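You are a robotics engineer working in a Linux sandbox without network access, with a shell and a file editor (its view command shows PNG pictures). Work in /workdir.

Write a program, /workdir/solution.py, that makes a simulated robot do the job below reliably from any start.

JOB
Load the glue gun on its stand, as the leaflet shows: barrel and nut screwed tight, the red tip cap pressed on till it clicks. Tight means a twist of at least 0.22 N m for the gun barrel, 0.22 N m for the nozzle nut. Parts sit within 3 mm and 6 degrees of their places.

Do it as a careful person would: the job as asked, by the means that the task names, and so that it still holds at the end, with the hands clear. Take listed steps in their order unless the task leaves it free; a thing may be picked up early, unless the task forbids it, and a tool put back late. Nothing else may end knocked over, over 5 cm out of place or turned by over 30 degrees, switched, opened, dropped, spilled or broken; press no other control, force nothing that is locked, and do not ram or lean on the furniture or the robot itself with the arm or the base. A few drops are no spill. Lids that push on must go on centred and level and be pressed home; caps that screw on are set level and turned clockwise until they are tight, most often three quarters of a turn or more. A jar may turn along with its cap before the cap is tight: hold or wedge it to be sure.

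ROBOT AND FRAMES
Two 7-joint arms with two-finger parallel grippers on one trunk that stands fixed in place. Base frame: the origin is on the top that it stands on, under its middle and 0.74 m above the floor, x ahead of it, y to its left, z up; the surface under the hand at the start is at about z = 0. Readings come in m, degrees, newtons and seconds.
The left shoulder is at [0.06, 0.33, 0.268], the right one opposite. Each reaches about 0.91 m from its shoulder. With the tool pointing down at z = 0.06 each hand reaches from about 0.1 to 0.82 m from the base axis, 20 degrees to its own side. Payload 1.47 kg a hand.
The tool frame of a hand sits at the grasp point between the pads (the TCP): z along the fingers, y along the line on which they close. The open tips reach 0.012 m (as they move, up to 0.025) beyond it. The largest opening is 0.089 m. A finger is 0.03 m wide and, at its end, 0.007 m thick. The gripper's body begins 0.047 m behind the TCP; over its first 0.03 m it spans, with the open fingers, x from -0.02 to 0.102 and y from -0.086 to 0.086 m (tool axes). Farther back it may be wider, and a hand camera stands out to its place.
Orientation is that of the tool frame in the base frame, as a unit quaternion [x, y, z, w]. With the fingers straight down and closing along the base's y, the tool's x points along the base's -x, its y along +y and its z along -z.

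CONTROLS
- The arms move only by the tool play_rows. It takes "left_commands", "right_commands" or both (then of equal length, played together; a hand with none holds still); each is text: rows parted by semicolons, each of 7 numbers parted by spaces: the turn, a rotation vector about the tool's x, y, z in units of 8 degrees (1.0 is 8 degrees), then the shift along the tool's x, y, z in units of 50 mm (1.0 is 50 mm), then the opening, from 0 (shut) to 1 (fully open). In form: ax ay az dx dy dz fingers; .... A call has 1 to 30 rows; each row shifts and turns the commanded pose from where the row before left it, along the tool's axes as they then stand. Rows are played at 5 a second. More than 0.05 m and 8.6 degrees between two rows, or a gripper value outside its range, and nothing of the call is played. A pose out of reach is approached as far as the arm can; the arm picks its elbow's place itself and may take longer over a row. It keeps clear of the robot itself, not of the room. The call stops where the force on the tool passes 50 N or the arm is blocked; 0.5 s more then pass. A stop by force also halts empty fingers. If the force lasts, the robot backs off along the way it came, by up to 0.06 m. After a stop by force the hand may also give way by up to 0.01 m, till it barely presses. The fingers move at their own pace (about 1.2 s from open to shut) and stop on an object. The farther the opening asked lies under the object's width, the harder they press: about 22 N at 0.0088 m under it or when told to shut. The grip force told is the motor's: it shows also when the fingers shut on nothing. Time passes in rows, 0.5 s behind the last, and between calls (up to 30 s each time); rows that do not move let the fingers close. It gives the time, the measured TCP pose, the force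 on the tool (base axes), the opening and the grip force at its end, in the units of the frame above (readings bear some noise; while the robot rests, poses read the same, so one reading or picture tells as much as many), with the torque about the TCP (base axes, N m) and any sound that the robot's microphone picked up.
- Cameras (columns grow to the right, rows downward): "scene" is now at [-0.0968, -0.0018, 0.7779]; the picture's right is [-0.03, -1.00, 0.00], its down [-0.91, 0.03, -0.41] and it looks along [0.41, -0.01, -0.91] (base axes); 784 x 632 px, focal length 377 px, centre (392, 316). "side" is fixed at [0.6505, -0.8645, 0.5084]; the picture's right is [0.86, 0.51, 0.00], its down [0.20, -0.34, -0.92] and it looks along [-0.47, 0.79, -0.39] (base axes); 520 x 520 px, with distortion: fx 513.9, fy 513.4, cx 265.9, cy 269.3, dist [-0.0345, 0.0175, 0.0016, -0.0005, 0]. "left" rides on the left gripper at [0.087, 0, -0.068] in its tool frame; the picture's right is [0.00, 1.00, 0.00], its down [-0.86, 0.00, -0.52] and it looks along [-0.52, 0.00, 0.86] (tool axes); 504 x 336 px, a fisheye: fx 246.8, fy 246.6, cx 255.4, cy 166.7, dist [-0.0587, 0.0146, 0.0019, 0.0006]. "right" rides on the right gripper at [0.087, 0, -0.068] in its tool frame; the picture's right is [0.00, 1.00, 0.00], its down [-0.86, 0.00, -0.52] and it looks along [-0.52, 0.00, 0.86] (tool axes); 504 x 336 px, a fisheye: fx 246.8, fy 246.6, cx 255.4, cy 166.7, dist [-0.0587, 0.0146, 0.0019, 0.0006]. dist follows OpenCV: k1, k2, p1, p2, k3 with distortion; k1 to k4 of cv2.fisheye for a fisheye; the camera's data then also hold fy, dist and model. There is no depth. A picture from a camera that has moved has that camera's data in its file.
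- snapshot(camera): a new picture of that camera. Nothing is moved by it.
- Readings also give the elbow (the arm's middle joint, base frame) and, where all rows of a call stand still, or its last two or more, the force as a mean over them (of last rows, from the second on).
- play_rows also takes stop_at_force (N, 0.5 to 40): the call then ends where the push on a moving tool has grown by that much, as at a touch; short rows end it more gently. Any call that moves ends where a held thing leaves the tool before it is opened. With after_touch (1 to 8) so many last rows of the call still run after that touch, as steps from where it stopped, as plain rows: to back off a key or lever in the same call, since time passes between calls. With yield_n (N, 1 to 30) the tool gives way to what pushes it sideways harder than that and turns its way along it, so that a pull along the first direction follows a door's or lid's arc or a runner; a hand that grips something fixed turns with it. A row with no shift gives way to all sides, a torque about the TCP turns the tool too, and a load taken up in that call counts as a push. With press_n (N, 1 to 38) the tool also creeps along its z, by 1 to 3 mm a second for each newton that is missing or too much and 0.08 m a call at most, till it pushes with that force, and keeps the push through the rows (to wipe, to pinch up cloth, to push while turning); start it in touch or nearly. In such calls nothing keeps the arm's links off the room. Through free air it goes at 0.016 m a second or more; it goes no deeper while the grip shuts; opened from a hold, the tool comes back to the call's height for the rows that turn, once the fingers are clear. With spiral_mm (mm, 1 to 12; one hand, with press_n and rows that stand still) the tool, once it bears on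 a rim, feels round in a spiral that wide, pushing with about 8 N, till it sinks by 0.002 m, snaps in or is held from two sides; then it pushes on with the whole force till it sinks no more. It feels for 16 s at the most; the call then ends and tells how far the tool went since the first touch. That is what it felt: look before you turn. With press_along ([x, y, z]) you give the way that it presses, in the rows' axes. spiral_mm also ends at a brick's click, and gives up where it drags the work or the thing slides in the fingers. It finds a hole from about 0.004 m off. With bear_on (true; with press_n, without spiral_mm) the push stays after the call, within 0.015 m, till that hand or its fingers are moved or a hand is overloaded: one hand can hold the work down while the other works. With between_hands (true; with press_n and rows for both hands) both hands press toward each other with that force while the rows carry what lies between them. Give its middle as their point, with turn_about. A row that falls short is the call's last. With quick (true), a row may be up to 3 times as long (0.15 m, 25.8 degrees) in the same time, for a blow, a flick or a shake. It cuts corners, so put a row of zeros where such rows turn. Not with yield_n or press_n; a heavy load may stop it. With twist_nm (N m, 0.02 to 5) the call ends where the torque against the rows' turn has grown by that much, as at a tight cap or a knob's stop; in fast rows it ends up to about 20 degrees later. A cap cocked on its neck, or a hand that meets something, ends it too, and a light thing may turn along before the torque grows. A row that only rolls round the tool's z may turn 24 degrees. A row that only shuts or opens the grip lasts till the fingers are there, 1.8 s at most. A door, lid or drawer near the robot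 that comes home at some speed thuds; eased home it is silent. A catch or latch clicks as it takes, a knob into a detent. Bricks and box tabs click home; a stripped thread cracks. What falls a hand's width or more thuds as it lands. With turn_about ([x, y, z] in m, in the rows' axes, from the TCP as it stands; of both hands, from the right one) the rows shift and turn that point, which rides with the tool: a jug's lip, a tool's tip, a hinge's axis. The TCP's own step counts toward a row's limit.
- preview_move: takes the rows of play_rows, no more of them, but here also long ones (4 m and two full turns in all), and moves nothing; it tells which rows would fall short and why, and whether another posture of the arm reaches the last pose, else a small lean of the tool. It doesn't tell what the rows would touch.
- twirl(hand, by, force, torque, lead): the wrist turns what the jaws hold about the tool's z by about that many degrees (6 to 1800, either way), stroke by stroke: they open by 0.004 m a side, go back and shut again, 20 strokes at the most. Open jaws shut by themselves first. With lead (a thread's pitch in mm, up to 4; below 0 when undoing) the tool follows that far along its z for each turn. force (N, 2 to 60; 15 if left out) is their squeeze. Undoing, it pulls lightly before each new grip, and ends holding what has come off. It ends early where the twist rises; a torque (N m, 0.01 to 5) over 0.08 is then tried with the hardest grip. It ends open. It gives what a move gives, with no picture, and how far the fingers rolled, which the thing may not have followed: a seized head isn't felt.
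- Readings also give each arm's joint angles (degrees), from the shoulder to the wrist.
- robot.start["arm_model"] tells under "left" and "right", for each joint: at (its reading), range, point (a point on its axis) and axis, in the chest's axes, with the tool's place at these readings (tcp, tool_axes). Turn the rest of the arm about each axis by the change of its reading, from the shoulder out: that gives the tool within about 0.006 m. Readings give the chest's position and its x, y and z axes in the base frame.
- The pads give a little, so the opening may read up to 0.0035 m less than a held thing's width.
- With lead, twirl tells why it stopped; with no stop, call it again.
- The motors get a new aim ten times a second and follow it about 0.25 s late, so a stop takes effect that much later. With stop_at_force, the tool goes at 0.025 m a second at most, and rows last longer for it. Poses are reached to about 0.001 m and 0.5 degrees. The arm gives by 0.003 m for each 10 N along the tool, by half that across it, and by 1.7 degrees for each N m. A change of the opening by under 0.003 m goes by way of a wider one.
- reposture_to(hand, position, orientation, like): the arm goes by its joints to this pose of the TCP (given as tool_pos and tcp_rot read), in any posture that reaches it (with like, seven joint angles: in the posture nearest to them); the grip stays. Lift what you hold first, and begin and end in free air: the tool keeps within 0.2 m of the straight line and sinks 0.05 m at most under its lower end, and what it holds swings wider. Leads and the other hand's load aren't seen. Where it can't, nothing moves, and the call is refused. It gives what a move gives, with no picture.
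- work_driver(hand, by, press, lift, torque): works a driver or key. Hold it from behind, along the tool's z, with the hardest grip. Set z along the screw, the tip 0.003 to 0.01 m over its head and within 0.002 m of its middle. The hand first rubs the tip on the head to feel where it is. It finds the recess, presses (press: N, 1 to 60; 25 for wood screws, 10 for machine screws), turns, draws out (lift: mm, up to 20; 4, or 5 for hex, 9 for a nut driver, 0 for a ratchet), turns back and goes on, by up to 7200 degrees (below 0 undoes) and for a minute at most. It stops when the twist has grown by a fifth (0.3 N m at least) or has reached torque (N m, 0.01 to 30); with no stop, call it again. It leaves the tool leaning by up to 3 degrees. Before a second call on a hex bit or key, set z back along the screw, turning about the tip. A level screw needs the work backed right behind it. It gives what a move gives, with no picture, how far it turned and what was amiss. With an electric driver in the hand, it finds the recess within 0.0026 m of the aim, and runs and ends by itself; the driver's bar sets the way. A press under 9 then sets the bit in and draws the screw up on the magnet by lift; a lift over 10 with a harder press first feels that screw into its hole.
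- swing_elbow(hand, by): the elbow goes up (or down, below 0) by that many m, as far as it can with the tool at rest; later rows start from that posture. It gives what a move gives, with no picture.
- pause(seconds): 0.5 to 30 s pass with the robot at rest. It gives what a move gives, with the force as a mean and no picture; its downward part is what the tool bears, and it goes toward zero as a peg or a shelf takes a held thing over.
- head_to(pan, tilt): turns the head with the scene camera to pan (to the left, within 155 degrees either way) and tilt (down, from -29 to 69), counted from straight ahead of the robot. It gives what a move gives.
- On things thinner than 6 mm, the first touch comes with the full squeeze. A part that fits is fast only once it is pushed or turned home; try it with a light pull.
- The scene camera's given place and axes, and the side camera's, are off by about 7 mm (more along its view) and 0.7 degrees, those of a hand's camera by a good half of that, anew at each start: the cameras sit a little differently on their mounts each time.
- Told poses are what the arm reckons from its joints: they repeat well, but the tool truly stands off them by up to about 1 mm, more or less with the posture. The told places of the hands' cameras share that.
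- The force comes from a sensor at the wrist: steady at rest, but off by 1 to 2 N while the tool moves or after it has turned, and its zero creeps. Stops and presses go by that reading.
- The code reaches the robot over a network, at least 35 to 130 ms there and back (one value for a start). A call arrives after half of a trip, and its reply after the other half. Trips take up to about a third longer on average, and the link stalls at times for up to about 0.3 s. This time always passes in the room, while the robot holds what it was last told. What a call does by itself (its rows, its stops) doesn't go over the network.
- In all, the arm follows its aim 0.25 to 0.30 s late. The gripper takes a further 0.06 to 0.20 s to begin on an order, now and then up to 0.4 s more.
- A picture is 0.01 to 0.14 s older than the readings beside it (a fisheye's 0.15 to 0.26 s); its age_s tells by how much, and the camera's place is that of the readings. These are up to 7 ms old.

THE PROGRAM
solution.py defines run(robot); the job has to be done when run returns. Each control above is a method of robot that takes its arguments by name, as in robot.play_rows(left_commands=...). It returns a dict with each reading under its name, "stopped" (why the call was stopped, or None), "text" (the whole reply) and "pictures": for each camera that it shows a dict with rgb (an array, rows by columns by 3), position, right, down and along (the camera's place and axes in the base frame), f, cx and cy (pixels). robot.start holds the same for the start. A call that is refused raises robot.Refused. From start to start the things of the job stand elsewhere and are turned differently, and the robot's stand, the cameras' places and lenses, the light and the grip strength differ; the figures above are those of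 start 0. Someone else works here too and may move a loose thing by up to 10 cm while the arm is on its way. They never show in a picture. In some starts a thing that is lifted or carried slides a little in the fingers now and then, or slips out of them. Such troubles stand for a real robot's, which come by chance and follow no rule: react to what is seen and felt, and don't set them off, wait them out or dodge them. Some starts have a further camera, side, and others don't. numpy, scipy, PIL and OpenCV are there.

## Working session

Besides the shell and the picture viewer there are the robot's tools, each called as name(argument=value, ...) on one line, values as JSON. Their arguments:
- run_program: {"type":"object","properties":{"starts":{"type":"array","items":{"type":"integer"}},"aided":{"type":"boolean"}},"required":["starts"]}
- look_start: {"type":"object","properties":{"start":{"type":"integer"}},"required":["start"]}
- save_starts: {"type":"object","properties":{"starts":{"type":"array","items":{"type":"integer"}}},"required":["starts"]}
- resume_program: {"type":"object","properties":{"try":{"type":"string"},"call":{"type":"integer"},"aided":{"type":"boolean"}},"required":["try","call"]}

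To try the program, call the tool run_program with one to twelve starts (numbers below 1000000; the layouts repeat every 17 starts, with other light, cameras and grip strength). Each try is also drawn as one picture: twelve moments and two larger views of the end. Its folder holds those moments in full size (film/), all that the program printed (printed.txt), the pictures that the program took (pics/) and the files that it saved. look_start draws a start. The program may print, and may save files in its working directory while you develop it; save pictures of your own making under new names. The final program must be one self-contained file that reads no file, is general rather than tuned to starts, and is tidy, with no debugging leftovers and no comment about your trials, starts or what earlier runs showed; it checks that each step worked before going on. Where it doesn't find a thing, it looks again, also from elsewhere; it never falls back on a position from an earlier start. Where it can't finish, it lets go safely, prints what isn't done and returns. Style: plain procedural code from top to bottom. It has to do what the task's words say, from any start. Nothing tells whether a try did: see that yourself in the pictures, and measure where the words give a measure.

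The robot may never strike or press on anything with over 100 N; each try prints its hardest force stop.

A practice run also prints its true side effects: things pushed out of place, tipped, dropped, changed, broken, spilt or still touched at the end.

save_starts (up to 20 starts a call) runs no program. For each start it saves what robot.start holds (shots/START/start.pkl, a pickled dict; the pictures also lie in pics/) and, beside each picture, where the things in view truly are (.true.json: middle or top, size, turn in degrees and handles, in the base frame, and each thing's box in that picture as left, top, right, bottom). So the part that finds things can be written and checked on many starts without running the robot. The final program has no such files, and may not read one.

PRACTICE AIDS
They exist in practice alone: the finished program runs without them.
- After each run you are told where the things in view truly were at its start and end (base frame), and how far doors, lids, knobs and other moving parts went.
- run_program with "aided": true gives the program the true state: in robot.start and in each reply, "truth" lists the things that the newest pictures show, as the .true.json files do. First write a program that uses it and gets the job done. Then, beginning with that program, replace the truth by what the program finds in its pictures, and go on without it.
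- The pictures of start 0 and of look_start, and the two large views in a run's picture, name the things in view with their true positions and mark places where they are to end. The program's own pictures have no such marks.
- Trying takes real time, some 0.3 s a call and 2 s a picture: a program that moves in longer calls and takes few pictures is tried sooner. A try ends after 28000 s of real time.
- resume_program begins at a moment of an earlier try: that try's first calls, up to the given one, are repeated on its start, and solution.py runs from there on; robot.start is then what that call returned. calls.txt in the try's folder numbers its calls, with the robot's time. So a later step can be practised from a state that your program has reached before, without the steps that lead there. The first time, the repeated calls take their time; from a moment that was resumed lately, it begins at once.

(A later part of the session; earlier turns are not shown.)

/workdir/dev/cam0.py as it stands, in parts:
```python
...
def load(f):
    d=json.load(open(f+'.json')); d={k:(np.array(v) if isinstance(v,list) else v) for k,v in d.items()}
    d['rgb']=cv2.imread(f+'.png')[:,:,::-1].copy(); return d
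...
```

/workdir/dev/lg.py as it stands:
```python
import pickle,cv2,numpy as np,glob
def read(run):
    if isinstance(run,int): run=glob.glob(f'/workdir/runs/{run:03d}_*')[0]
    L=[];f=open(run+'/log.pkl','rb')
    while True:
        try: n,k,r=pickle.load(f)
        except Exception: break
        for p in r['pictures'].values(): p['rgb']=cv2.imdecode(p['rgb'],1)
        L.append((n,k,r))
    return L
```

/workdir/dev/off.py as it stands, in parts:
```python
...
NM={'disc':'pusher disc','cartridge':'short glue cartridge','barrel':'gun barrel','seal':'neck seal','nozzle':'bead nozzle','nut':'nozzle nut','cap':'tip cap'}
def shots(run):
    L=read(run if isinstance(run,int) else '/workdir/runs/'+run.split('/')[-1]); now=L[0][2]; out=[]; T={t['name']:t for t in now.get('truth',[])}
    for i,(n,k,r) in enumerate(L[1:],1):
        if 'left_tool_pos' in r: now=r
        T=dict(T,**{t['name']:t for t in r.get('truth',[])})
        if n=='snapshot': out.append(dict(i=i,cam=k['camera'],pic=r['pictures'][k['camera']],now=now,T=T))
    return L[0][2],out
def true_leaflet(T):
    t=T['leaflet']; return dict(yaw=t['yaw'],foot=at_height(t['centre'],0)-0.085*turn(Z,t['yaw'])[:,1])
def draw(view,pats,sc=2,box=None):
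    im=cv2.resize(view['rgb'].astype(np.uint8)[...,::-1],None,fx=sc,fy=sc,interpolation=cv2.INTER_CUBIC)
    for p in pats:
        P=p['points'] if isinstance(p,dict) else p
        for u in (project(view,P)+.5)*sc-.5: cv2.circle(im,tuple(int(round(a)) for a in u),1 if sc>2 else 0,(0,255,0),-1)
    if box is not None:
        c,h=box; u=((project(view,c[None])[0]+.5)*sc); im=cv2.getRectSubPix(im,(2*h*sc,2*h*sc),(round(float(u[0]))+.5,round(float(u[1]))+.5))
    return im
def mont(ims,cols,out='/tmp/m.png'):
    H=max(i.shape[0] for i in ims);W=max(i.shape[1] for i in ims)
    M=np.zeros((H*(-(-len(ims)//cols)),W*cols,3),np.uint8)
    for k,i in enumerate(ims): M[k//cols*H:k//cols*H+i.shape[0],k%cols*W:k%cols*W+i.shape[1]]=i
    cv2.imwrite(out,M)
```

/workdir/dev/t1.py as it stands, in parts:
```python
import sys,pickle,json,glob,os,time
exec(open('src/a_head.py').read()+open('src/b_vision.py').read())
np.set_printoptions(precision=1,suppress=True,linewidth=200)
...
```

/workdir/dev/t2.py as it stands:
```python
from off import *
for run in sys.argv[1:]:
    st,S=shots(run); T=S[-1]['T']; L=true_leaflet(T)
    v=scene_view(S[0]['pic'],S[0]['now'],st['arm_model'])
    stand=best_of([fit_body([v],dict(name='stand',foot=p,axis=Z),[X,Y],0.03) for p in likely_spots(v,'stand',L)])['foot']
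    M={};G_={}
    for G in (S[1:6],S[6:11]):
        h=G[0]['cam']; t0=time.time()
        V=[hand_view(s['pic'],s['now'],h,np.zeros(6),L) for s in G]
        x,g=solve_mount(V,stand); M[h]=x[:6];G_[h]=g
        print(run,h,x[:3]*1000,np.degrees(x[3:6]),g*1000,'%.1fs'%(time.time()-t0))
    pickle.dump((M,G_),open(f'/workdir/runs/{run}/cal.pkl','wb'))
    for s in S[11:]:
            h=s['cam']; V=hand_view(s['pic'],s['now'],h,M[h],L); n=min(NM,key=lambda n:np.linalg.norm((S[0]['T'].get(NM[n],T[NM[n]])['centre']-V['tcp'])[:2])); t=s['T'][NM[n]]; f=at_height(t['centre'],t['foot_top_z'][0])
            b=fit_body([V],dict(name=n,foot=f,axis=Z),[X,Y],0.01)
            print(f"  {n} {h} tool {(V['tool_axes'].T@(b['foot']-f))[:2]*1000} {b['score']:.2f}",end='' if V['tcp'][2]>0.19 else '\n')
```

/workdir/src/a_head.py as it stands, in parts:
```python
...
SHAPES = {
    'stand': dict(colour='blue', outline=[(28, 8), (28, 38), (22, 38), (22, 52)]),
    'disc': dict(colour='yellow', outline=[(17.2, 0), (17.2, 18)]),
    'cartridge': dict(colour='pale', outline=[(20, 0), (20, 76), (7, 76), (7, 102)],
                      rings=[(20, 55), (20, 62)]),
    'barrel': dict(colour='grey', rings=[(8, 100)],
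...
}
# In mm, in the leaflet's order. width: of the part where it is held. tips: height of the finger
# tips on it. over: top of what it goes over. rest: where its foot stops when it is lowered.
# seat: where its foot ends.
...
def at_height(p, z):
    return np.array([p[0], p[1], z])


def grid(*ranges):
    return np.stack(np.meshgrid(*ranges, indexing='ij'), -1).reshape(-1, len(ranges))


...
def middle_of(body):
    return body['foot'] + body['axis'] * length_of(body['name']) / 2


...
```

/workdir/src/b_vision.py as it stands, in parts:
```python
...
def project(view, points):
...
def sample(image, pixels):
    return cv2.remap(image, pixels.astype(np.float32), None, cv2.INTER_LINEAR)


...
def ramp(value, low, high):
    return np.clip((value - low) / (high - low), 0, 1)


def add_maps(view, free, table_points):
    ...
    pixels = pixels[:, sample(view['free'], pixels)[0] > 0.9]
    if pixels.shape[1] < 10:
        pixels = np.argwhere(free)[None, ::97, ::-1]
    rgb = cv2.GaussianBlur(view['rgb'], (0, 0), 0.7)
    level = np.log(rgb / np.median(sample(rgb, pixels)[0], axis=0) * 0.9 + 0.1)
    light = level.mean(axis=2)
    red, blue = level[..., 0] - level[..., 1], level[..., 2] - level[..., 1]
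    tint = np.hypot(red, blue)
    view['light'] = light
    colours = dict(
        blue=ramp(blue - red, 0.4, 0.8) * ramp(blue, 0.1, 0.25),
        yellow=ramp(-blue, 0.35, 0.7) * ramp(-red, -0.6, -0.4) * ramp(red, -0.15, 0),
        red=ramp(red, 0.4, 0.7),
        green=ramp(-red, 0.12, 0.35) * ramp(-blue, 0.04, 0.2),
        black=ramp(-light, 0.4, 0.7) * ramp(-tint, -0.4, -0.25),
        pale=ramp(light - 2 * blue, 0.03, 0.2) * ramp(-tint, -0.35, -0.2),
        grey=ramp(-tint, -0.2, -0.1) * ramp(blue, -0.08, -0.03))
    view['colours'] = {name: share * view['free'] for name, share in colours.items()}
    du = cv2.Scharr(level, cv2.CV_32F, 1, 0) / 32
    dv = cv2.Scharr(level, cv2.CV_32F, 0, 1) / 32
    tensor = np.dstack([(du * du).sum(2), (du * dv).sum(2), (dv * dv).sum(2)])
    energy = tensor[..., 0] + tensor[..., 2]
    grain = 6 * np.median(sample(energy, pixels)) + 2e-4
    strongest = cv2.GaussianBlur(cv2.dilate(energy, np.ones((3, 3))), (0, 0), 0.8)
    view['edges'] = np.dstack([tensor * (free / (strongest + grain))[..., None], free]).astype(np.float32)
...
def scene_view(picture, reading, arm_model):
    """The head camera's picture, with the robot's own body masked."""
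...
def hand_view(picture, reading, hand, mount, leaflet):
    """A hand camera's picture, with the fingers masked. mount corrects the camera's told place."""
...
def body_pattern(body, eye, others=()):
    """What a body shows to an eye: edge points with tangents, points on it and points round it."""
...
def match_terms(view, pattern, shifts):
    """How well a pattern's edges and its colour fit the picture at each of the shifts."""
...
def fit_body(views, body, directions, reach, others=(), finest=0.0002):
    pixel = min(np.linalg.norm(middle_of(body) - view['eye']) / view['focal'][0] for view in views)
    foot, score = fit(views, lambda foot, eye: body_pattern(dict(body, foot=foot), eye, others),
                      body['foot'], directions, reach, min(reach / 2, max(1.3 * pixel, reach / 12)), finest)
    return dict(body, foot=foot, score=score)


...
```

```bash
cd /workdir/dev && (python3 t2.py 009_start{1,2,3,4,5,6} > /tmp/a.txt 2>&1 & python3 t2.py 009_start{9,10,11,12,13,32} > /tmp/b.txt 2>&1; wait); cat /tmp/a.txt /tmp/b.txt | sed 's/ right tool//g; s/ left tool//g' | awk '/^009/{printf "\n%s",$0; next}{printf "%s",$0}' | sed 's/  */ /g'
```

```text
009_start1 left [-1.93 -0.06 -2.17] [ 0.26 -0.93 0.09] [ 282.38 -114.05 0. ] 0.8s
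009_start1 right [-5.6 -1.95 0.75] [-0.37 -0.46 0.02] [ 281.35 -114.05 0. ] 0.9s disc [ 0.27 -0.65] 1.18 disc [ 1.65 -0.08] 1.04 cartridge [0. 0.] 0.65 cartridge [-0.88 0.25] 0.49 barrel [ 0.08 -0.4 ] 0.63 barrel [ 0. -0.52] 0.62 seal [-0.85 -0.15] 0.96 seal [0.1 0.45] 0.83 nozzle [-0.56 0.73] 0.57 nozzle [0.19 0.46] 0.53 nut [-0.33 0.11] 0.98 nut [-0.26 -0.13] 0.89 cap [-0.77 -0.18] 1.08 cap [0.81 0.19] 0.92
009_start2 left [-1.21 0.1 4.12] [-0.58 -0.32 0.07] [ 280.86 -114.62 0. ] 0.8s
009_start2 right [0.91 4.77 3.49] [-0.68 -0.01 -0.05] [ 281.55 -114.08 0. ] 0.8s disc [ 0.42 -0.97] 1.14 disc [ 0.95 -1.35] 1.06 barrel [1.22 0.24] 0.59 barrel [0.5 0.11] 0.49 seal [ 0.41 -0.85] 1.08 seal [ 0.76 -0.94] 1.02 nozzle [-0. 0.2] 0.37 nozzle [-0.26 -0.14] 0.33 nut [ 0.33 -0.93] 0.99 nut [-0.35 -1.12] 0.90 cap [-0.06 -0.92] 1.08 cap [ 0.81 -1.12] 0.94
009_start3 left [-3.15 -1.28 -4.72] [-0.28 -0.2 0.01] [ 280.74 -115.19 0. ] 0.8s
009_start3 right [ 0.39 2. -3.19] [ 0.23 -0.61 -0.01] [ 281.05 -114.87 0. ] 0.8s disc [-0.56 0.58] 1.18 disc [0.94 0.04] 1.06 cartridge [-0.67 -0.16] 0.71 cartridge [ 0.81 -0.24] 0.60 barrel [-0.18 0.59] 0.68 barrel [-0.28 0.6 ] 0.79 seal [-0.99 -0.37] 1.00 seal [0.09 0.03] 0.84 nozzle [-0.88 0.33] 0.59 nozzle [-0.39 0.01] 0.51 nut [-1.02 0.28] 0.99 nut [-1.23 0.04] 0.92 cap [-0.79 -0.65] 0.96 cap [-0.83 -0.41] 0.81
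009_start4 left [-1.34 2.41 -5.12] [-0.31 -0.09 0.01] [ 281.47 -114.39 0. ] 0.8s
009_start4 right [-1.62 1.97 -3.6 ] [-0.17 -0.13 -0.03] [ 282.11 -114.52 0. ] 0.7s disc [0.01 0.16] 1.20 disc [1.5 0.51] 0.97 cartridge [0.27 1.08] 0.66 cartridge [2.19 0.79] 0.63 barrel [0.6 0.71] 0.61 barrel [0.94 0.84] 0.69 seal [-0.39 0.18] 0.99 seal [0.19 0.27] 0.84 nozzle [-0.15 0.15] 0.82 nozzle [-0.19 0.29] 0.88 nut [-0.27 0.36] 0.97 nut [-0.15 0.21] 0.88 cap [-0.31 0.89] 0.98 cap [-0.26 0.7 ] 0.80
009_start5 left [ 0.01 0.55 -6.73] [-0.26 -0.22 -0.01] [318.37 -79.93 0. ] 0.7s
009_start5 right [ 3.29 -0.61 0.48] [-0.2 -0.22 0.05] [318.15 -79.8 0. ] 0.7s disc [-0.37 0.61] 1.18 disc [-2.19 -0.09] 1.08 cartridge [-0.82 0.11] 0.68 cartridge [-1.88 0.05] 0.59 barrel [0.5 0.02] 0.68 barrel [ 0.25 -0.4 ] 0.71 seal [-0.88 -0.2 ] 0.96 seal [-0.16 -0.13] 0.86 nozzle [-0.85 -0.01] 0.64 nozzle [-0.44 0.17] 0.61 nut [-0.09 -0.34] 1.01 nut [-0.77 -0.19] 0.90 cap [-0.76 -0.74] 1.04 cap [-0.77 -0.52] 0.87
009_start6 left [ 5.2 -1.3 -0.4] [-0.2 -0.05 -0.06] [318.1 -79.79 0. ] 0.8s
009_start6 right [-0.6 0.43 1.44] [-0.08 -0.3 -0.01] [318.35 -79.84 0. ] 0.8s disc [-0.04 1.14] 1.20 disc [1.09 0.53] 0.96 cartridge [ 0.27 -0.13] 0.68 cartridge [1.95 0.32] 0.52 barrel [-0.37 -0.11] 0.65 barrel [-0.13 0.19] 0.71 seal [-0.43 0.2 ] 0.97 seal [ 0.07 -0.2 ] 0.88 nozzle [-1.05 0.01] 0.48 nozzle [-0.34 -0.19] 0.32 cap [-0.35 -0.09] 1.03 cap [-0.93 0.66] 0.98
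009_start9 left [-1.01 -2.58 0.83] [-0.55 -0.34 0.01] [ 281.43 -114.64 0. ] 0.8s
009_start9 right [ 1.59 -1.16 1.64] [ 0.34 -0.23 0.01] [ 281.53 -114.7 0. ] 0.9s disc [-0.06 0.63] 1.15 disc [1.16 0.48] 1.00 cartridge [-0.86 0.04] 0.70 cartridge [ 1.27 -0.16] 0.67 barrel [0.35 0.42] 0.67 barrel [0.35 0.91] 0.68 seal [-1. 0.73] 1.07 seal [-0.2 1.29] 0.90 nozzle [-5.25 0.6 ] 0.27 nozzle [-0.55 0.92] 0.21 nut [-0.64 -0.02] 0.97 nut [-0.9 0.13] 0.92 cap [-0.55 -0.17] 1.04 cap [-0.19 -0.09] 0.92
009_start10 left [-1.14 2.63 -3.37] [ 0.19 -0.15 0.06] [ 280.89 -115.19 0. ] 0.7s
009_start10 right [ 1.38 1.74 -5.84] [-0.23 -0.43 -0.11] [ 280.98 -114.26 0. ] 0.7s disc [-0.16 0.04] 1.19 disc [1.05 0.41] 1.03 cartridge [-0.95 -0.81] 0.68 cartridge [-1.89 -0.36] 0.61 barrel [-0.89 -0.16] 0.68 barrel [-0.81 -0.28] 0.66 seal [-1.33 -0.83] 0.95 seal [-0.27 -0.6 ] 0.84 nozzle [-1.12 0.3 ] 0.41 nozzle [-0.76 -0.46] 0.39 nut [-0.73 -1.02] 0.98 nut [-0.34 -0.49] 0.89 cap [-0.22 -0.29] 1.03 cap [ 0.82 -0.14] 0.90
009_start11 left [ 5.29 0. -2.02] [ 0.18 -0.13 0.01] [ 281.39 -114.79 0. ] 0.7s
009_start11 right [1.18 4.29 1.58] [-0.13 -0.73 -0.01] [ 281.66 -114.42 0. ] 0.8s disc [ 0.41 -0.17] 1.18 disc [ 1.74 -0.59] 0.99 cartridge [-0.44 0.66] 0.57 cartridge [-0.93 0.27] 0.62 barrel [ 0.04 -0.61] 0.56 barrel [ 0.16 -0.4 ] 0.64 seal [-0.43 0.36] 0.98 seal [0.64 0.46] 0.86 nozzle [-1.04 -0.19] 0.53 nozzle [-0.28 0.03] 0.50 nut [-0.46 -0.18] 0.96 nut [-0.55 -0.21] 0.88 cap [-0.37 0.25] 0.96 cap [0.09 0.02] 0.88
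009_start12 right [-3.91 1.12 -3.58] [ 0.1 -0.17 -0.03] [310.26 142.91 0. ] 0.8s
009_start12 left [-1.8 -1.19 1.65] [ 0.03 -0.19 -0.12] [309.71 142.78 0. ] 0.7s disc [-0.31 0.03] 1.19 disc [1.34 0.32] 1.00 cartridge [0.08 0.4 ] 0.60 cartridge [ 1.42 -0.18] 0.40 barrel [ 0.68 -0.61] 0.69 barrel [ 0.68 -0.6 ] 0.71 seal [-0.33 0.68] 0.98 seal [0.59 0.91] 0.86 nozzle [-0.86 0.06] 0.60 nozzle [0.02 0.28] 0.62 nut [-0.86 0.81] 1.01 nut [-0.5 1.07] 0.92 cap [0.15 1.06] 1.03 cap [-0.15 0.15] 0.84
009_start13 left [ 2.72 -1.67 -10.43] [0.14 0.28 0.01] [ 317.9 -179.28 0. ] 0.7s
009_start13 right [ 0.25 -0.05 -5.27] [-0.28 -0.65 -0. ] [ 319.1 -179.37 0. ] 0.7s disc [1.42 0.75] 1.18 disc [ 0.51 -0.26] 1.09 cartridge [0.69 0.11] 0.63 cartridge [ 1.96 -0.11] 0.51 barrel [ 0.77 -0.46] 0.60 barrel [ 0.85 -0.47] 0.65 seal [0.62 0.12] 0.96 seal [1.03 0.12] 0.84 nozzle [-1.08 0.5 ] 0.34 nozzle [1.03 0.38] 0.40 nut [-0.37 1.27] 0.97 nut [-0.27 1.02] 0.84 cap [-0.08 1.02] 1.07 cap [-0.27 0.83] 0.92
009_start32 left [-3.29 -0.99 2.77] [-0.06 0.12 0.04] [ 281.11 -114.64 0. ] 0.7s
009_start32 right [ 2.81 -2.48 -3.61] [-0.12 0.27 -0.02] [ 281.2 -114.96 0. ] 0.8s disc [0.3 1.43] 1.18 disc [0.59 1.01] 1.05 cartridge [-0.54 0.2 ] 0.74 cartridge [1.44 0.04] 0.60 barrel [0.22 0.51] 0.66 barrel [-0.43 0.07] 0.72 seal [-2.2 0.91] 0.83 seal [-3.51 1.01] 0.66 nozzle [0.1 0.93] 0.36 nozzle [0.13 0.33] 0.46 nut [-1.18 -0.37] 0.99 nut [-1.02 -0.56] 0.89 cap [-0.64 0.19] 1.00 cap [-1.02 0.04] 0.87
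```

```bash
cd /workdir/dev && cat >> off.py <<'EOF'
RUNS=sorted(os.path.basename(r) for r in glob.glob('/workdir/runs/00[89]_start*'))
def closeups(n,runs=RUNS):
  for run in runs:
    st,S=shots(run); L=true_leaflet(S[-1]['T']); M,G=pickle.load(open(f'/workdir/runs/{run}/cal.pkl','rb'))
    for s in S[11:]:
        h=s['cam']; t=s['T'].get(NM[n])
        if t and np.linalg.norm((np.array(t['centre'])-s['now'][h+'_tool_pos'])[:2])<0.01:
            yield run,hand_view(s['pic'],s['now'],h,M[h],L),t,dict(name=n,foot=at_height(t['centre'],t['foot_top_z'][0]),axis=Z)
EOF
cat > t6.py <<'EOF'
from off import *
ims=[]
for n in sys.argv[1].split(','):
    C=[c for c in closeups(n,RUNS[1:4]) if c[1]['tcp'][2]<0.19]
    for run,V,t,b in C:
        hh=70 if n=='barrel' else 40
        ims+=[cv2.resize(np.clip(draw(V,p,4,(middle_of(b),hh))*(2.0 if n=='nut' else 1.3),0,255).astype(np.uint8),(320,320),interpolation=cv2.INTER_AREA) for p in ([],[body_pattern(b,V['eye'])])]
mont(ims,6)
EOF
python3 t6.py disc,barrel,seal,nut,cap
```

```text
(no output)
```

View /tmp/m.png

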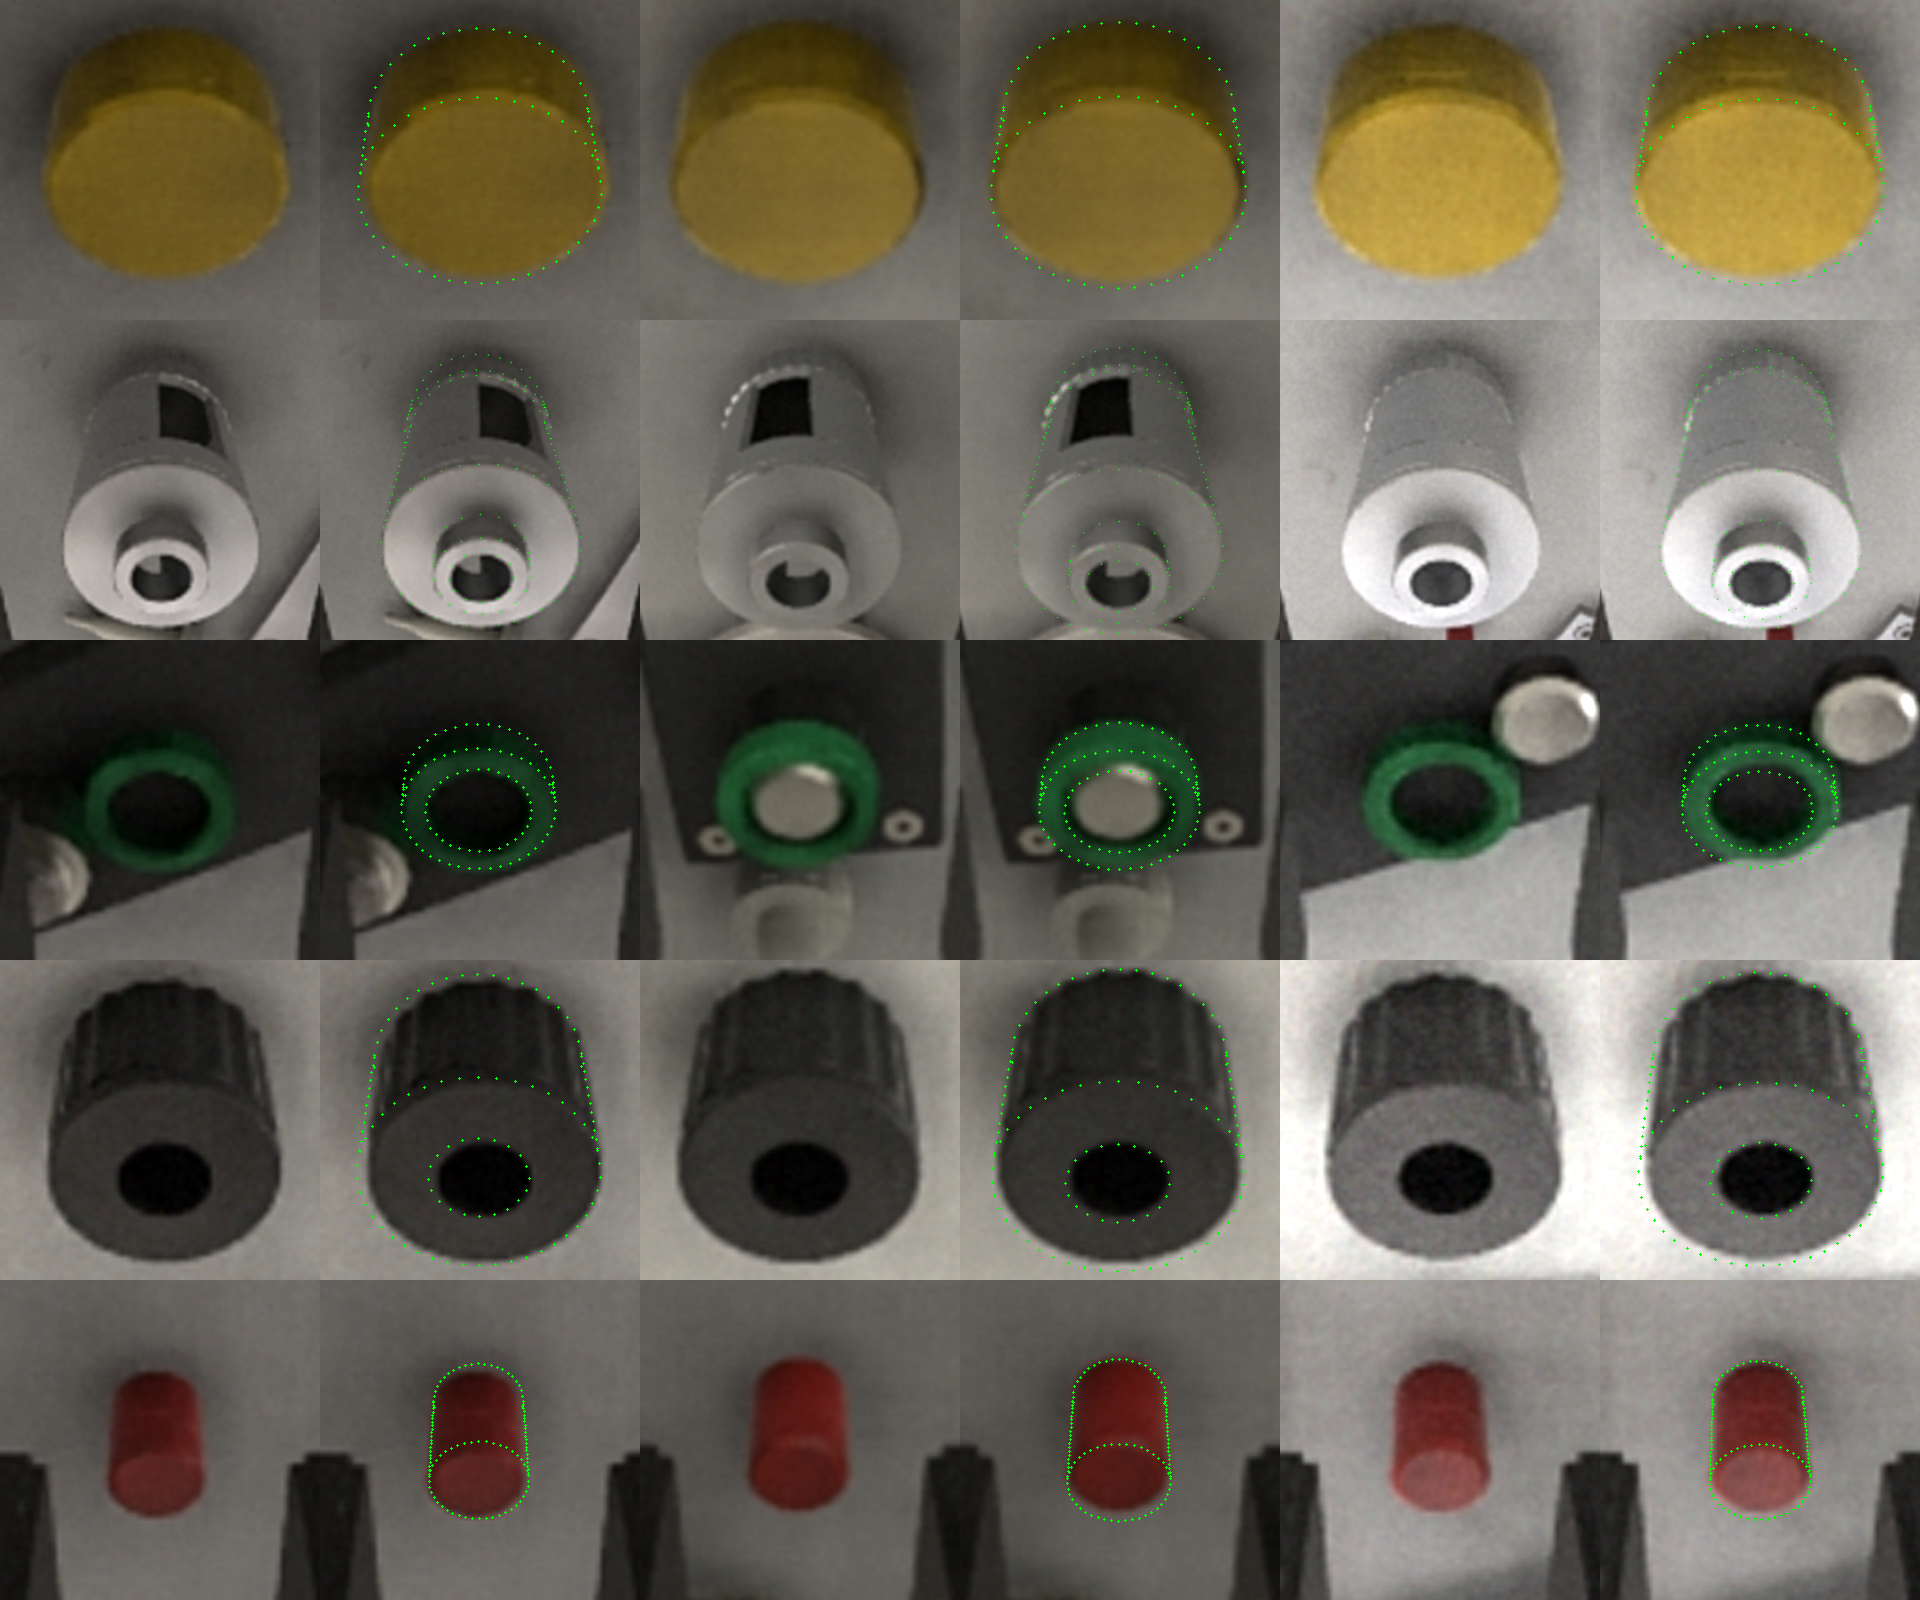

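```bash
cd /workdir/dev && cat > t7.py <<'EOF'
from off import *
PAR={
'disc':([17.2,17.2,17],lambda p:dict(outline=[(p[0],0),(p[1],p[2])])),
'cartridge':([20,76,7,102,58,63,20],lambda p:dict(outline=[(p[0],0),(p[0],p[1]),(p[2],p[1]),(p[2],p[3])],rings=[(p[6],p[4]),(p[6],p[5])])),
'barrel':([27,20,25,26,90,12,100,8],lambda p:dict(outline=[(p[0],0),(p[0],p[1]),(p[2],p[1]),(p[3],p[4]),(p[5],p[4]),(p[5],p[6])],rings=[(p[7],p[6])])),
'seal':([10.8,6,7.4],lambda p:dict(outline=[(p[0],0),(p[0],p[1])],rings=[(p[2],p[1])],bore=p[2])),
'nozzle':([11,9,6.3,46,3.1,55,3,67],lambda p:dict(outline=[(p[0],0),(p[0],p[1]),(p[2],p[1]),(p[2],p[3]),(p[4],p[5]),(p[6],p[7])])),
'nut':([17,16.3,29,6.6],lambda p:dict(outline=[(p[0],0),(p[1],p[2])],rings=[(p[3],p[2])])),
'cap':([6.7,19.5],lambda p:dict(outline=[(p[0],0),(p[0],p[1])]))}
sh=grid(np.arange(-4,5),np.arange(-4,5),[0])*0.00035
for n in sys.argv[1:]:
    C=[({k:V[k] for k in ('eye','axes','focal','centre','dist','edges','free','tool_axes','tcp')}|dict(colours={SHAPES[n]['colour']:V['colours'][SHAPES[n]['colour']]}),b) for run,V,t,b in closeups(n) if t['tilt']<3 and (n!='seal' or b['foot'][2]>0.02)]
    p,f=PAR[n]; p=np.array(p,float)
    def ev(p,full=False):
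        SHAPES[n].update(f(p)); E=np.array([match_terms(V,body_pattern(b,V['eye']),sh)[0] for V,b in C])
        E2=E[::2]+E[1::2]
        if full:
            D=np.array([V['tool_axes'].T@sh[e.argmax()] for (V,b),e in zip(C,E)])*1000; print(n,p,E.max(1)[::2].mean(),E.max(1)[1::2].mean(),D[::2].mean(0),D[::2].std(0),D[1::2].mean(0),D[1::2].std(0),flush=True)
        return E2.max(1).mean()
    best=ev(p,True)
    for step in (1,.5,.25,.25):
        for i in range(len(p)):
            for s in (1,-1):
                while True:
                    q=p.copy();q[i]+=s*step;e=ev(q)
                    if e>best+1e-4: best,p=e,q
                    else: break
    ev(p,True)
EOF
(python3 t7.py disc cartridge seal cap > /tmp/a.txt 2>&1 & python3 t7.py barrel nozzle nut >/tmp/b.txt 2>&1; wait); cat /tmp/a.txt /tmp/b.txt
```

```text
disc [17.2 17.2 17. ] 0.7747683471531658 0.7161250927791424 [0.1  0.17 0.  ] [0.49 0.73 0.  ] [ 0.31  0.23 -0.  ] [0.48 0.59 0.  ]
disc [16.2  16.95 16.75] 0.801910956440055 0.7768535801497758 [0.44 0.04 0.  ] [0.49 0.69 0.  ] [ 0.63  0.09 -0.  ] [0.44 0.63 0.  ]
cartridge [ 20.  76.   7. 102.  58.  63.  20.] 0.4242387255528176 0.40826294611711644 [0.36 0.17 0.  ] [0.62 0.38 0.  ] [0.12 0.05 0.  ] [0.77 0.32 0.  ]
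cartridge [ 20.25  73.25   6.25 102.25  56.75  63.75  19.75] 0.4856127629532445 0.5140063361210446 [-0.09  0.12  0.  ] [0.55 0.39 0.  ] [-0.23 -0.03  0.  ] [0.53 0.35 0.  ]
seal [10.8  6.   7.4] 0.5682352216475071 0.4728479933286377 [-0.46 -0.05 -0.  ] [0.53 0.38 0.  ] [0.37 0.11 0.  ] [0.38 0.43 0.  ]
seal [11.3   4.25  6.15] 0.7477488836511065 0.6037000610175087 [-0.54 -0.02 -0.  ] [0.62 0.42 0.  ] [-0.52 -0.12 -0.  ] [0.45 0.46 0.  ]
Traceback (most recent call last):
  File "/workdir/dev/t7.py", line 20, in <module>
    best=ev(p,True)
  File "/workdir/dev/t7.py", line 16, in ev
    E2=E[::2]+E[1::2]
       ~~~~~~^~~~~~~~
ValueError: operands could not be broadcast together with shapes (16,81) (15,81) 
barrel [ 27.  20.  25.  26.  90.  12. 100.   8.] 0.39835142618423036 0.4101611168858206 [0.12 0.02 0.  ] [0.58 0.43 0.  ] [ 0.13  0.01 -0.  ] [0.56 0.46 0.  ]
barrel [27.25 19.25 27.25 26.   88.75 12.   98.75  7.5 ] 0.4576600267511808 0.47308411368641035 [-0.44  0.09 -0.  ] [0.57 0.55 0.  ] [-0.72 -0.03 -0.  ] [0.59 0.57 0.  ]
nozzle [11.   9.   6.3 46.   3.1 55.   3.  67. ] 0.3484560340440351 0.40515749320803707 [-0.51  0.09 -0.  ] [0.63 0.41 0.  ] [-0.11  0.09 -0.  ] [0.49 0.35 0.  ]
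nozzle [11.    9.75  6.3  46.25  3.1  54.5   3.   66.5 ] 0.35602007170970035 0.41454941905493076 [-0.38  0.06 -0.  ] [0.69 0.32 0.  ] [ 0.11  0.12 -0.  ] [0.41 0.3  0.  ]
nut [17.  16.3 29.   6.6] 0.7004869296269095 0.647584438657699 [-0.08  0.06  0.  ] [0.35 0.61 0.  ] [0.22 0.04 0.  ] [0.44 0.59 0.  ]
nut [16.5 16.3 28.   6.1] 0.7701502480359721 0.7395187193723081 [-0.15  0.03  0.  ] [0.35 0.6  0.  ] [-0.29  0.08  0.  ] [0.33 0.62 0.  ]
```

```bash
cd /workdir/dev && cat > t8.py <<'EOF'
from off import *
ims=[]
for run in ['008_start8','008_start16','009_start9','009_start13']:
    st,S=shots(run); L=true_leaflet(S[-1]['T']); M,G=pickle.load(open(f'/workdir/runs/{run}/cal.pkl','rb'))
    V=[scene_view(S[0]['pic'],S[0]['now'],st['arm_model']),hand_view(S[10]['pic'],S[10]['now'],S[10]['cam'],M[S[10]['cam']],L)]
    for k,v in enumerate(V):
        l=np.log(cv2.GaussianBlur(v['rgb'],(0,0),1.0)+8); y=(l[...,0]+l[...,1])/2-l[...,2]
        im=[v['rgb'][...,::-1].astype(np.uint8),cv2.cvtColor(np.clip((y-np.median(y[150:450,200:400]))*1000+100,0,255).astype(np.uint8),8)]
        if k==0:
            u=project(v,G['left']); im=[cv2.getRectSubPix(i.copy(),(480,336),tuple(u)) for i in im]
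        ims+=[i[:,:480] for i in im]
mont(ims,4)
EOF
python3 t8.py
```

```text
(no output)
```

View /tmp/m.png

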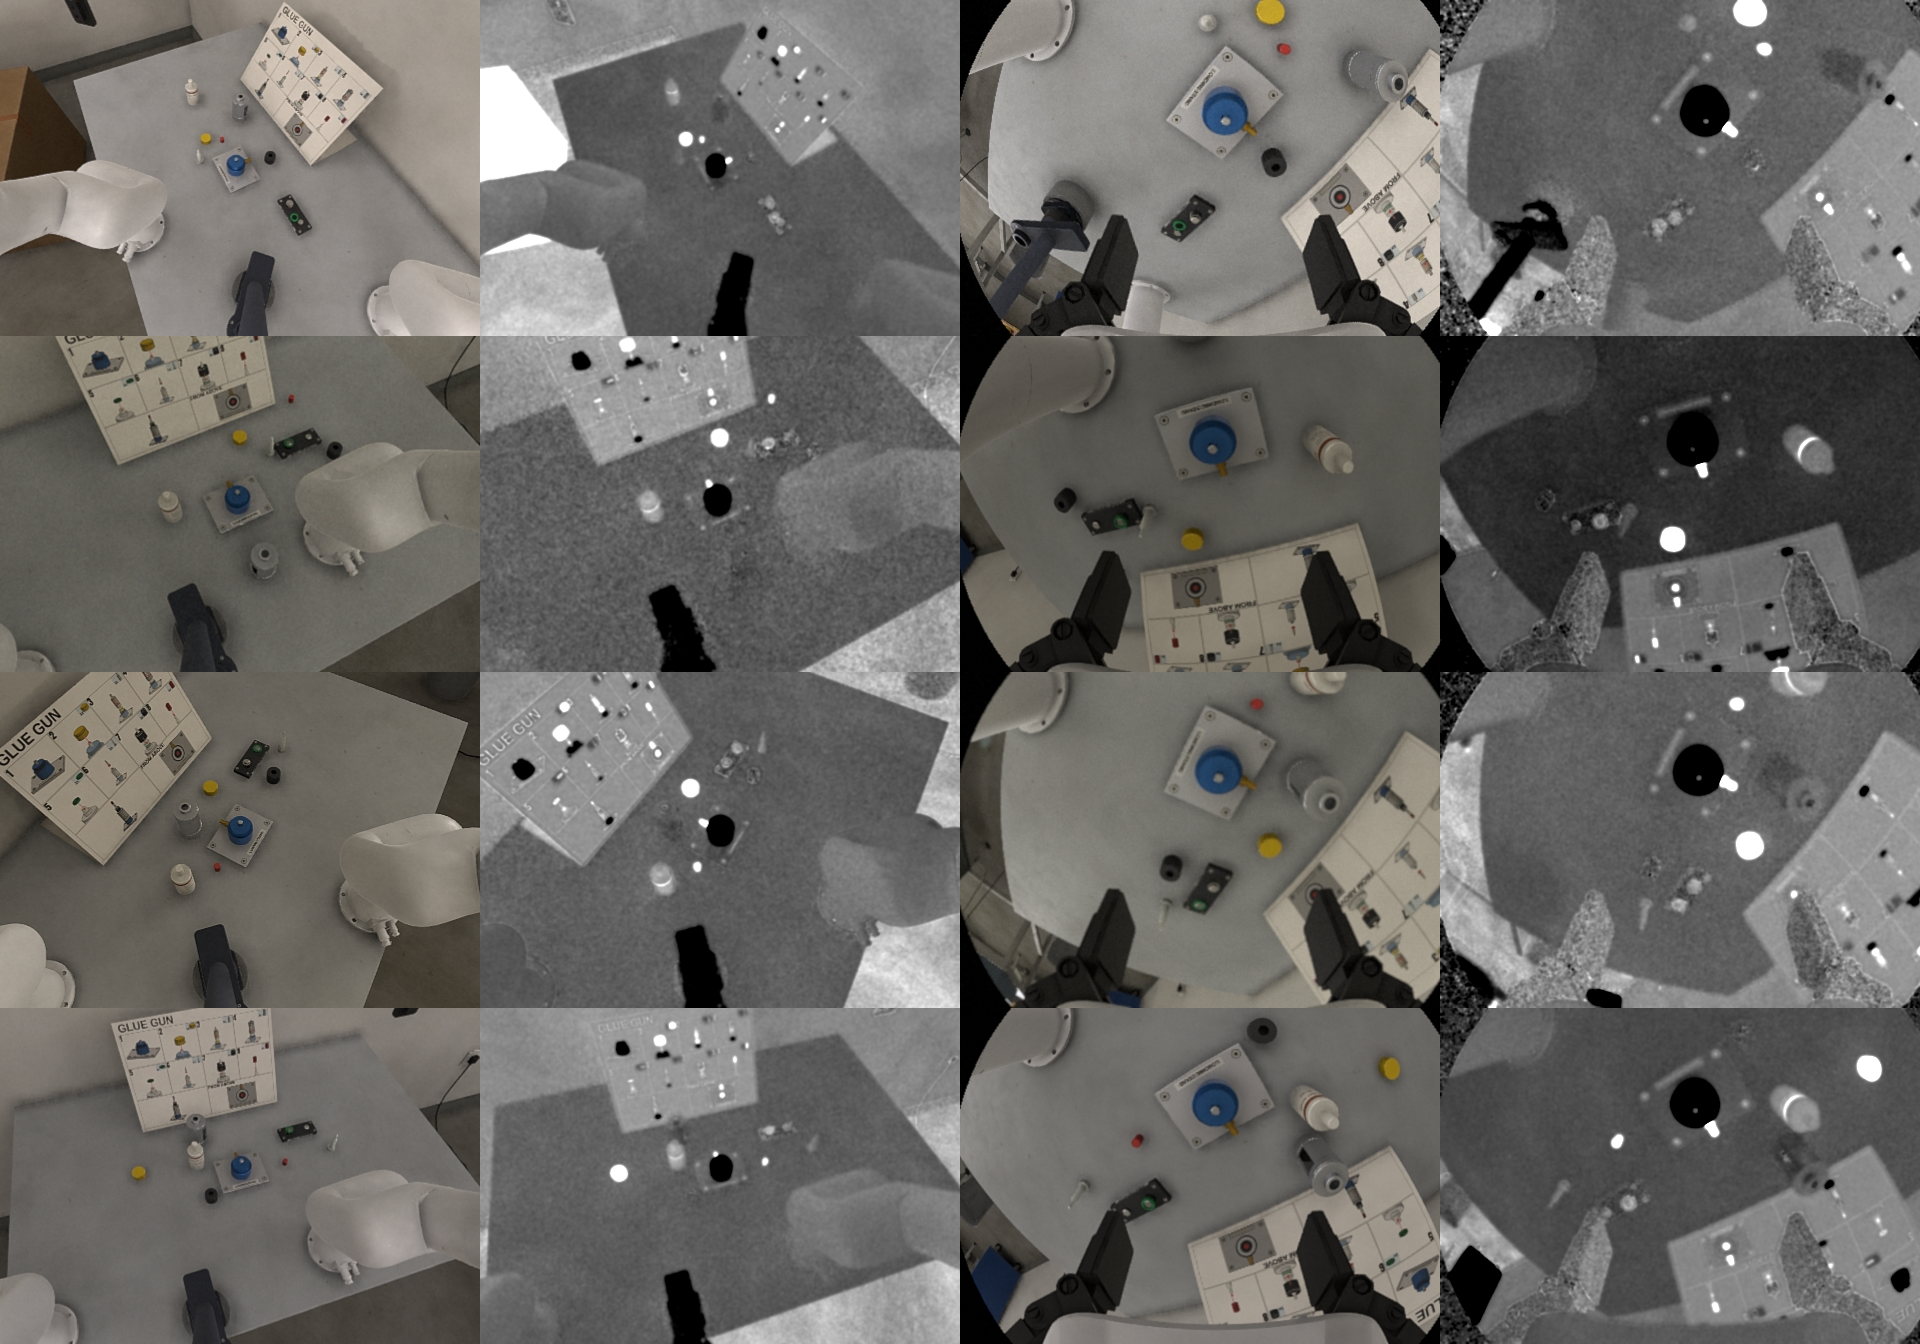

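```bash
cd /workdir && python3 - <<'EOF'
s=open('src/a_head.py').read()
a=s.index("    'disc': dict(colour"); b=s.index("}\n# In mm, in the leaflet")
s=s[:a]+"""    'disc': dict(colour='yellow', outline=[(16.8, 0), (17.1, 17)], rings=[(5.5, 0)]),
    'cartridge': dict(colour='cream', outline=[(20.1, 0), (20.1, 73.5), (6.3, 74), (6.3, 102)],
                      rings=[(20, 57), (20, 63.7), (18, 0)]),
    'barrel': dict(colour='grey', rings=[(7.7, 99.7), (22.5, 0)],
                   outline=[(27.2, 0), (27.2, 19.5), (26, 19.5), (26, 89.7), (12, 89.7), (12, 99.7)]),
    'seal': dict(colour='green', outline=[(11.1, 0), (11.1, 5)], rings=[(6.4, 5), (6.4, 0)], bore=6.4),
    'nozzle': dict(colour='pale', rings=[(7, 0)], dip=7,
                   outline=[(11, 0), (11, 9.5), (6.3, 9.5), (6.3, 46), (3.1, 54.5), (3, 67)]),
    'nut': dict(colour='black', outline=[(16.6, 0), (16.3, 28.3)], rings=[(6.2, 28.3), (12.5, 0)]),
    'cap': dict(colour='red', outline=[(6.6, 0), (6.6, 19)], rings=[(3.3, 0)]),
"""+s[b:]
open('src/a_head.py','w').write(s)
s=open('src/b_vision.py').read()
s=s.replace("""    view['light'] = light
""","""    warm = cv2.GaussianBlur(red / 2 - blue, (0, 0), 0.7)
    view['light'] = light
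""")
s=s.replace("""        pale=ramp(light - 2 * blue, 0.03, 0.2) * ramp(-tint, -0.35, -0.2),
        grey=ramp(-tint, -0.2, -0.1) * ramp(blue, -0.08, -0.03))""","""        cream=ramp(warm, 0.035, 0.08) * ramp(-tint, -0.35, -0.2) * ramp(light, -0.7, -0.4),
        pale=ramp(warm, 0.012, 0.04) * ramp(-tint, -0.2, -0.12) * ramp(light, -0.7, -0.4),
        grey=ramp(-tint, -0.2, -0.1) * ramp(-warm, -0.08, -0.04))""")
s=s.replace("view['light'] = light","view['light'], view['warm'] = light, warm")
open('src/b_vision.py','w').write(s)
EOF
cd dev; cat > t9.py <<'EOF'
from off import *
R={}
for run in RUNS:
    st,S=shots(run); L=true_leaflet(S[-1]['T']); M,G=pickle.load(open(f'/workdir/runs/{run}/cal.pkl','rb'))
    for k,s in enumerate(S):
        v=scene_view(s['pic'],s['now'],st['arm_model']) if k==0 else hand_view(s['pic'],s['now'],s['cam'],M[s['cam']],L)
        for n in ('nozzle','cartridge','barrel'):
            t=s['T'].get(NM[n])
            if not t or t['tilt']>3: continue
            b=dict(name=n,foot=at_height(t['centre'],0),axis=Z)
            if k==0: b=fit_body([v],b,[X,Y],0.025)
            p=body_pattern(b,v['eye']); u=project(v,p['inside'])[None]; w=project(v,p['around'])[None]
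            if sample(v['free'],w).min()<1: continue
            R.setdefault((n,k==0),[]).append([np.median(sample(v['warm'],u)),np.median(sample(v['warm'],w)),*np.ravel(match_terms(v,p,np.zeros((1,3))))])
np.set_printoptions(precision=3)
for k,r in R.items(): print(k,len(r)); print(np.percentile(r,[1,10,50,90,99],axis=0).T)
EOF
python3 t9.py; python3 - <<'EOF'
import pickle
d=pickle.load(open('/workdir/shots/0/start.pkl','rb'))
print(d['arm_model']['right'])
EOF
```

```text
('nozzle', True) 15
[[ 0.016  0.022  0.032  0.035  0.037]
 [-0.006 -0.003 -0.     0.007  0.008]
 [ 0.106  0.191  0.22   0.291  0.356]
 [ 0.184  0.441  0.626  0.753  0.847]
 [ 0.     0.     0.011  0.039  0.279]]
('cartridge', True) 16
[[0.058 0.065 0.071 0.075 0.077]
 [0.005 0.006 0.011 0.015 0.018]
 [0.32  0.358 0.437 0.495 0.502]
 [0.547 0.656 0.775 0.836 0.889]
 [0.    0.    0.    0.046 0.14 ]]
('barrel', True) 16
[[-0.015 -0.012 -0.006 -0.001  0.002]
 [-0.005 -0.003  0.001  0.005  0.012]
 [ 0.209  0.23   0.264  0.335  0.344]
 [ 0.968  0.997  1.     1.     1.   ]
 [ 0.824  0.944  1.     1.     1.   ]]
('nozzle', False) 180
[[ 0.008  0.028  0.043  0.056  0.067]
 [-0.014 -0.008 -0.002  0.005  0.014]
 [ 0.114  0.197  0.294  0.41   0.528]
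 [ 0.07   0.531  0.86   0.982  1.   ]
 [ 0.     0.     0.     0.06   0.332]]
('barrel', False) 115
[[-0.021 -0.018 -0.01  -0.001  0.006]
 [-0.012 -0.006  0.001  0.009  0.019]
 [ 0.201  0.243  0.344  0.438  0.481]
 [ 0.967  0.993  1.     1.     1.   ]
 [ 0.815  0.885  1.     1.     1.   ]]
('cartridge', False) 134
[[ 0.048  0.064  0.077  0.09   0.097]
 [-0.014 -0.004  0.004  0.014  0.022]
 [ 0.235  0.291  0.404  0.477  0.582]
 [ 0.299  0.593  0.792  0.896  0.936]
 [ 0.     0.     0.     0.057  0.155]]
{'at': [-63.31, -23.7, 29.38, 127.01, 11.8, 74.21, 140.77], 'range': [[-175.0, 175.0], [-116.0, 118.0], [-175.0, 175.0], [-3.0, 181.0], [-175.0, 175.0], [-95.0, 178.0], [-175.0, 175.0]], 'point': [[0.06, -0.33, 0.0], [0.06, -0.33, 0.0], [0.0071, -0.2248, 0.2683], [0.0489, -0.2506, 0.2867], [0.33, -0.4601, 0.2668], [0.33, -0.4601, 0.2668], [0.3889, -0.5083, 0.1698]], 'axis': [[0.0, 0.0, 1.0], [0.8934, 0.4492, 0.0], [-0.1806, 0.3591, 0.9156], [0.5767, 0.7928, -0.1972], [0.7449, -0.6095, -0.2714], [0.6331, 0.774, -0.0004], [0.0003, -0.0007, -1.0]], 'slides': [False, False, False, False, False, False, False], 'tcp': [0.3889, -0.5084, 0.02], 'tool_axes': [[-1.0, 0.0009, -0.0003], [0.0009, 1.0, -0.0007], [0.0003, -0.0007, -1.0]]}
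```

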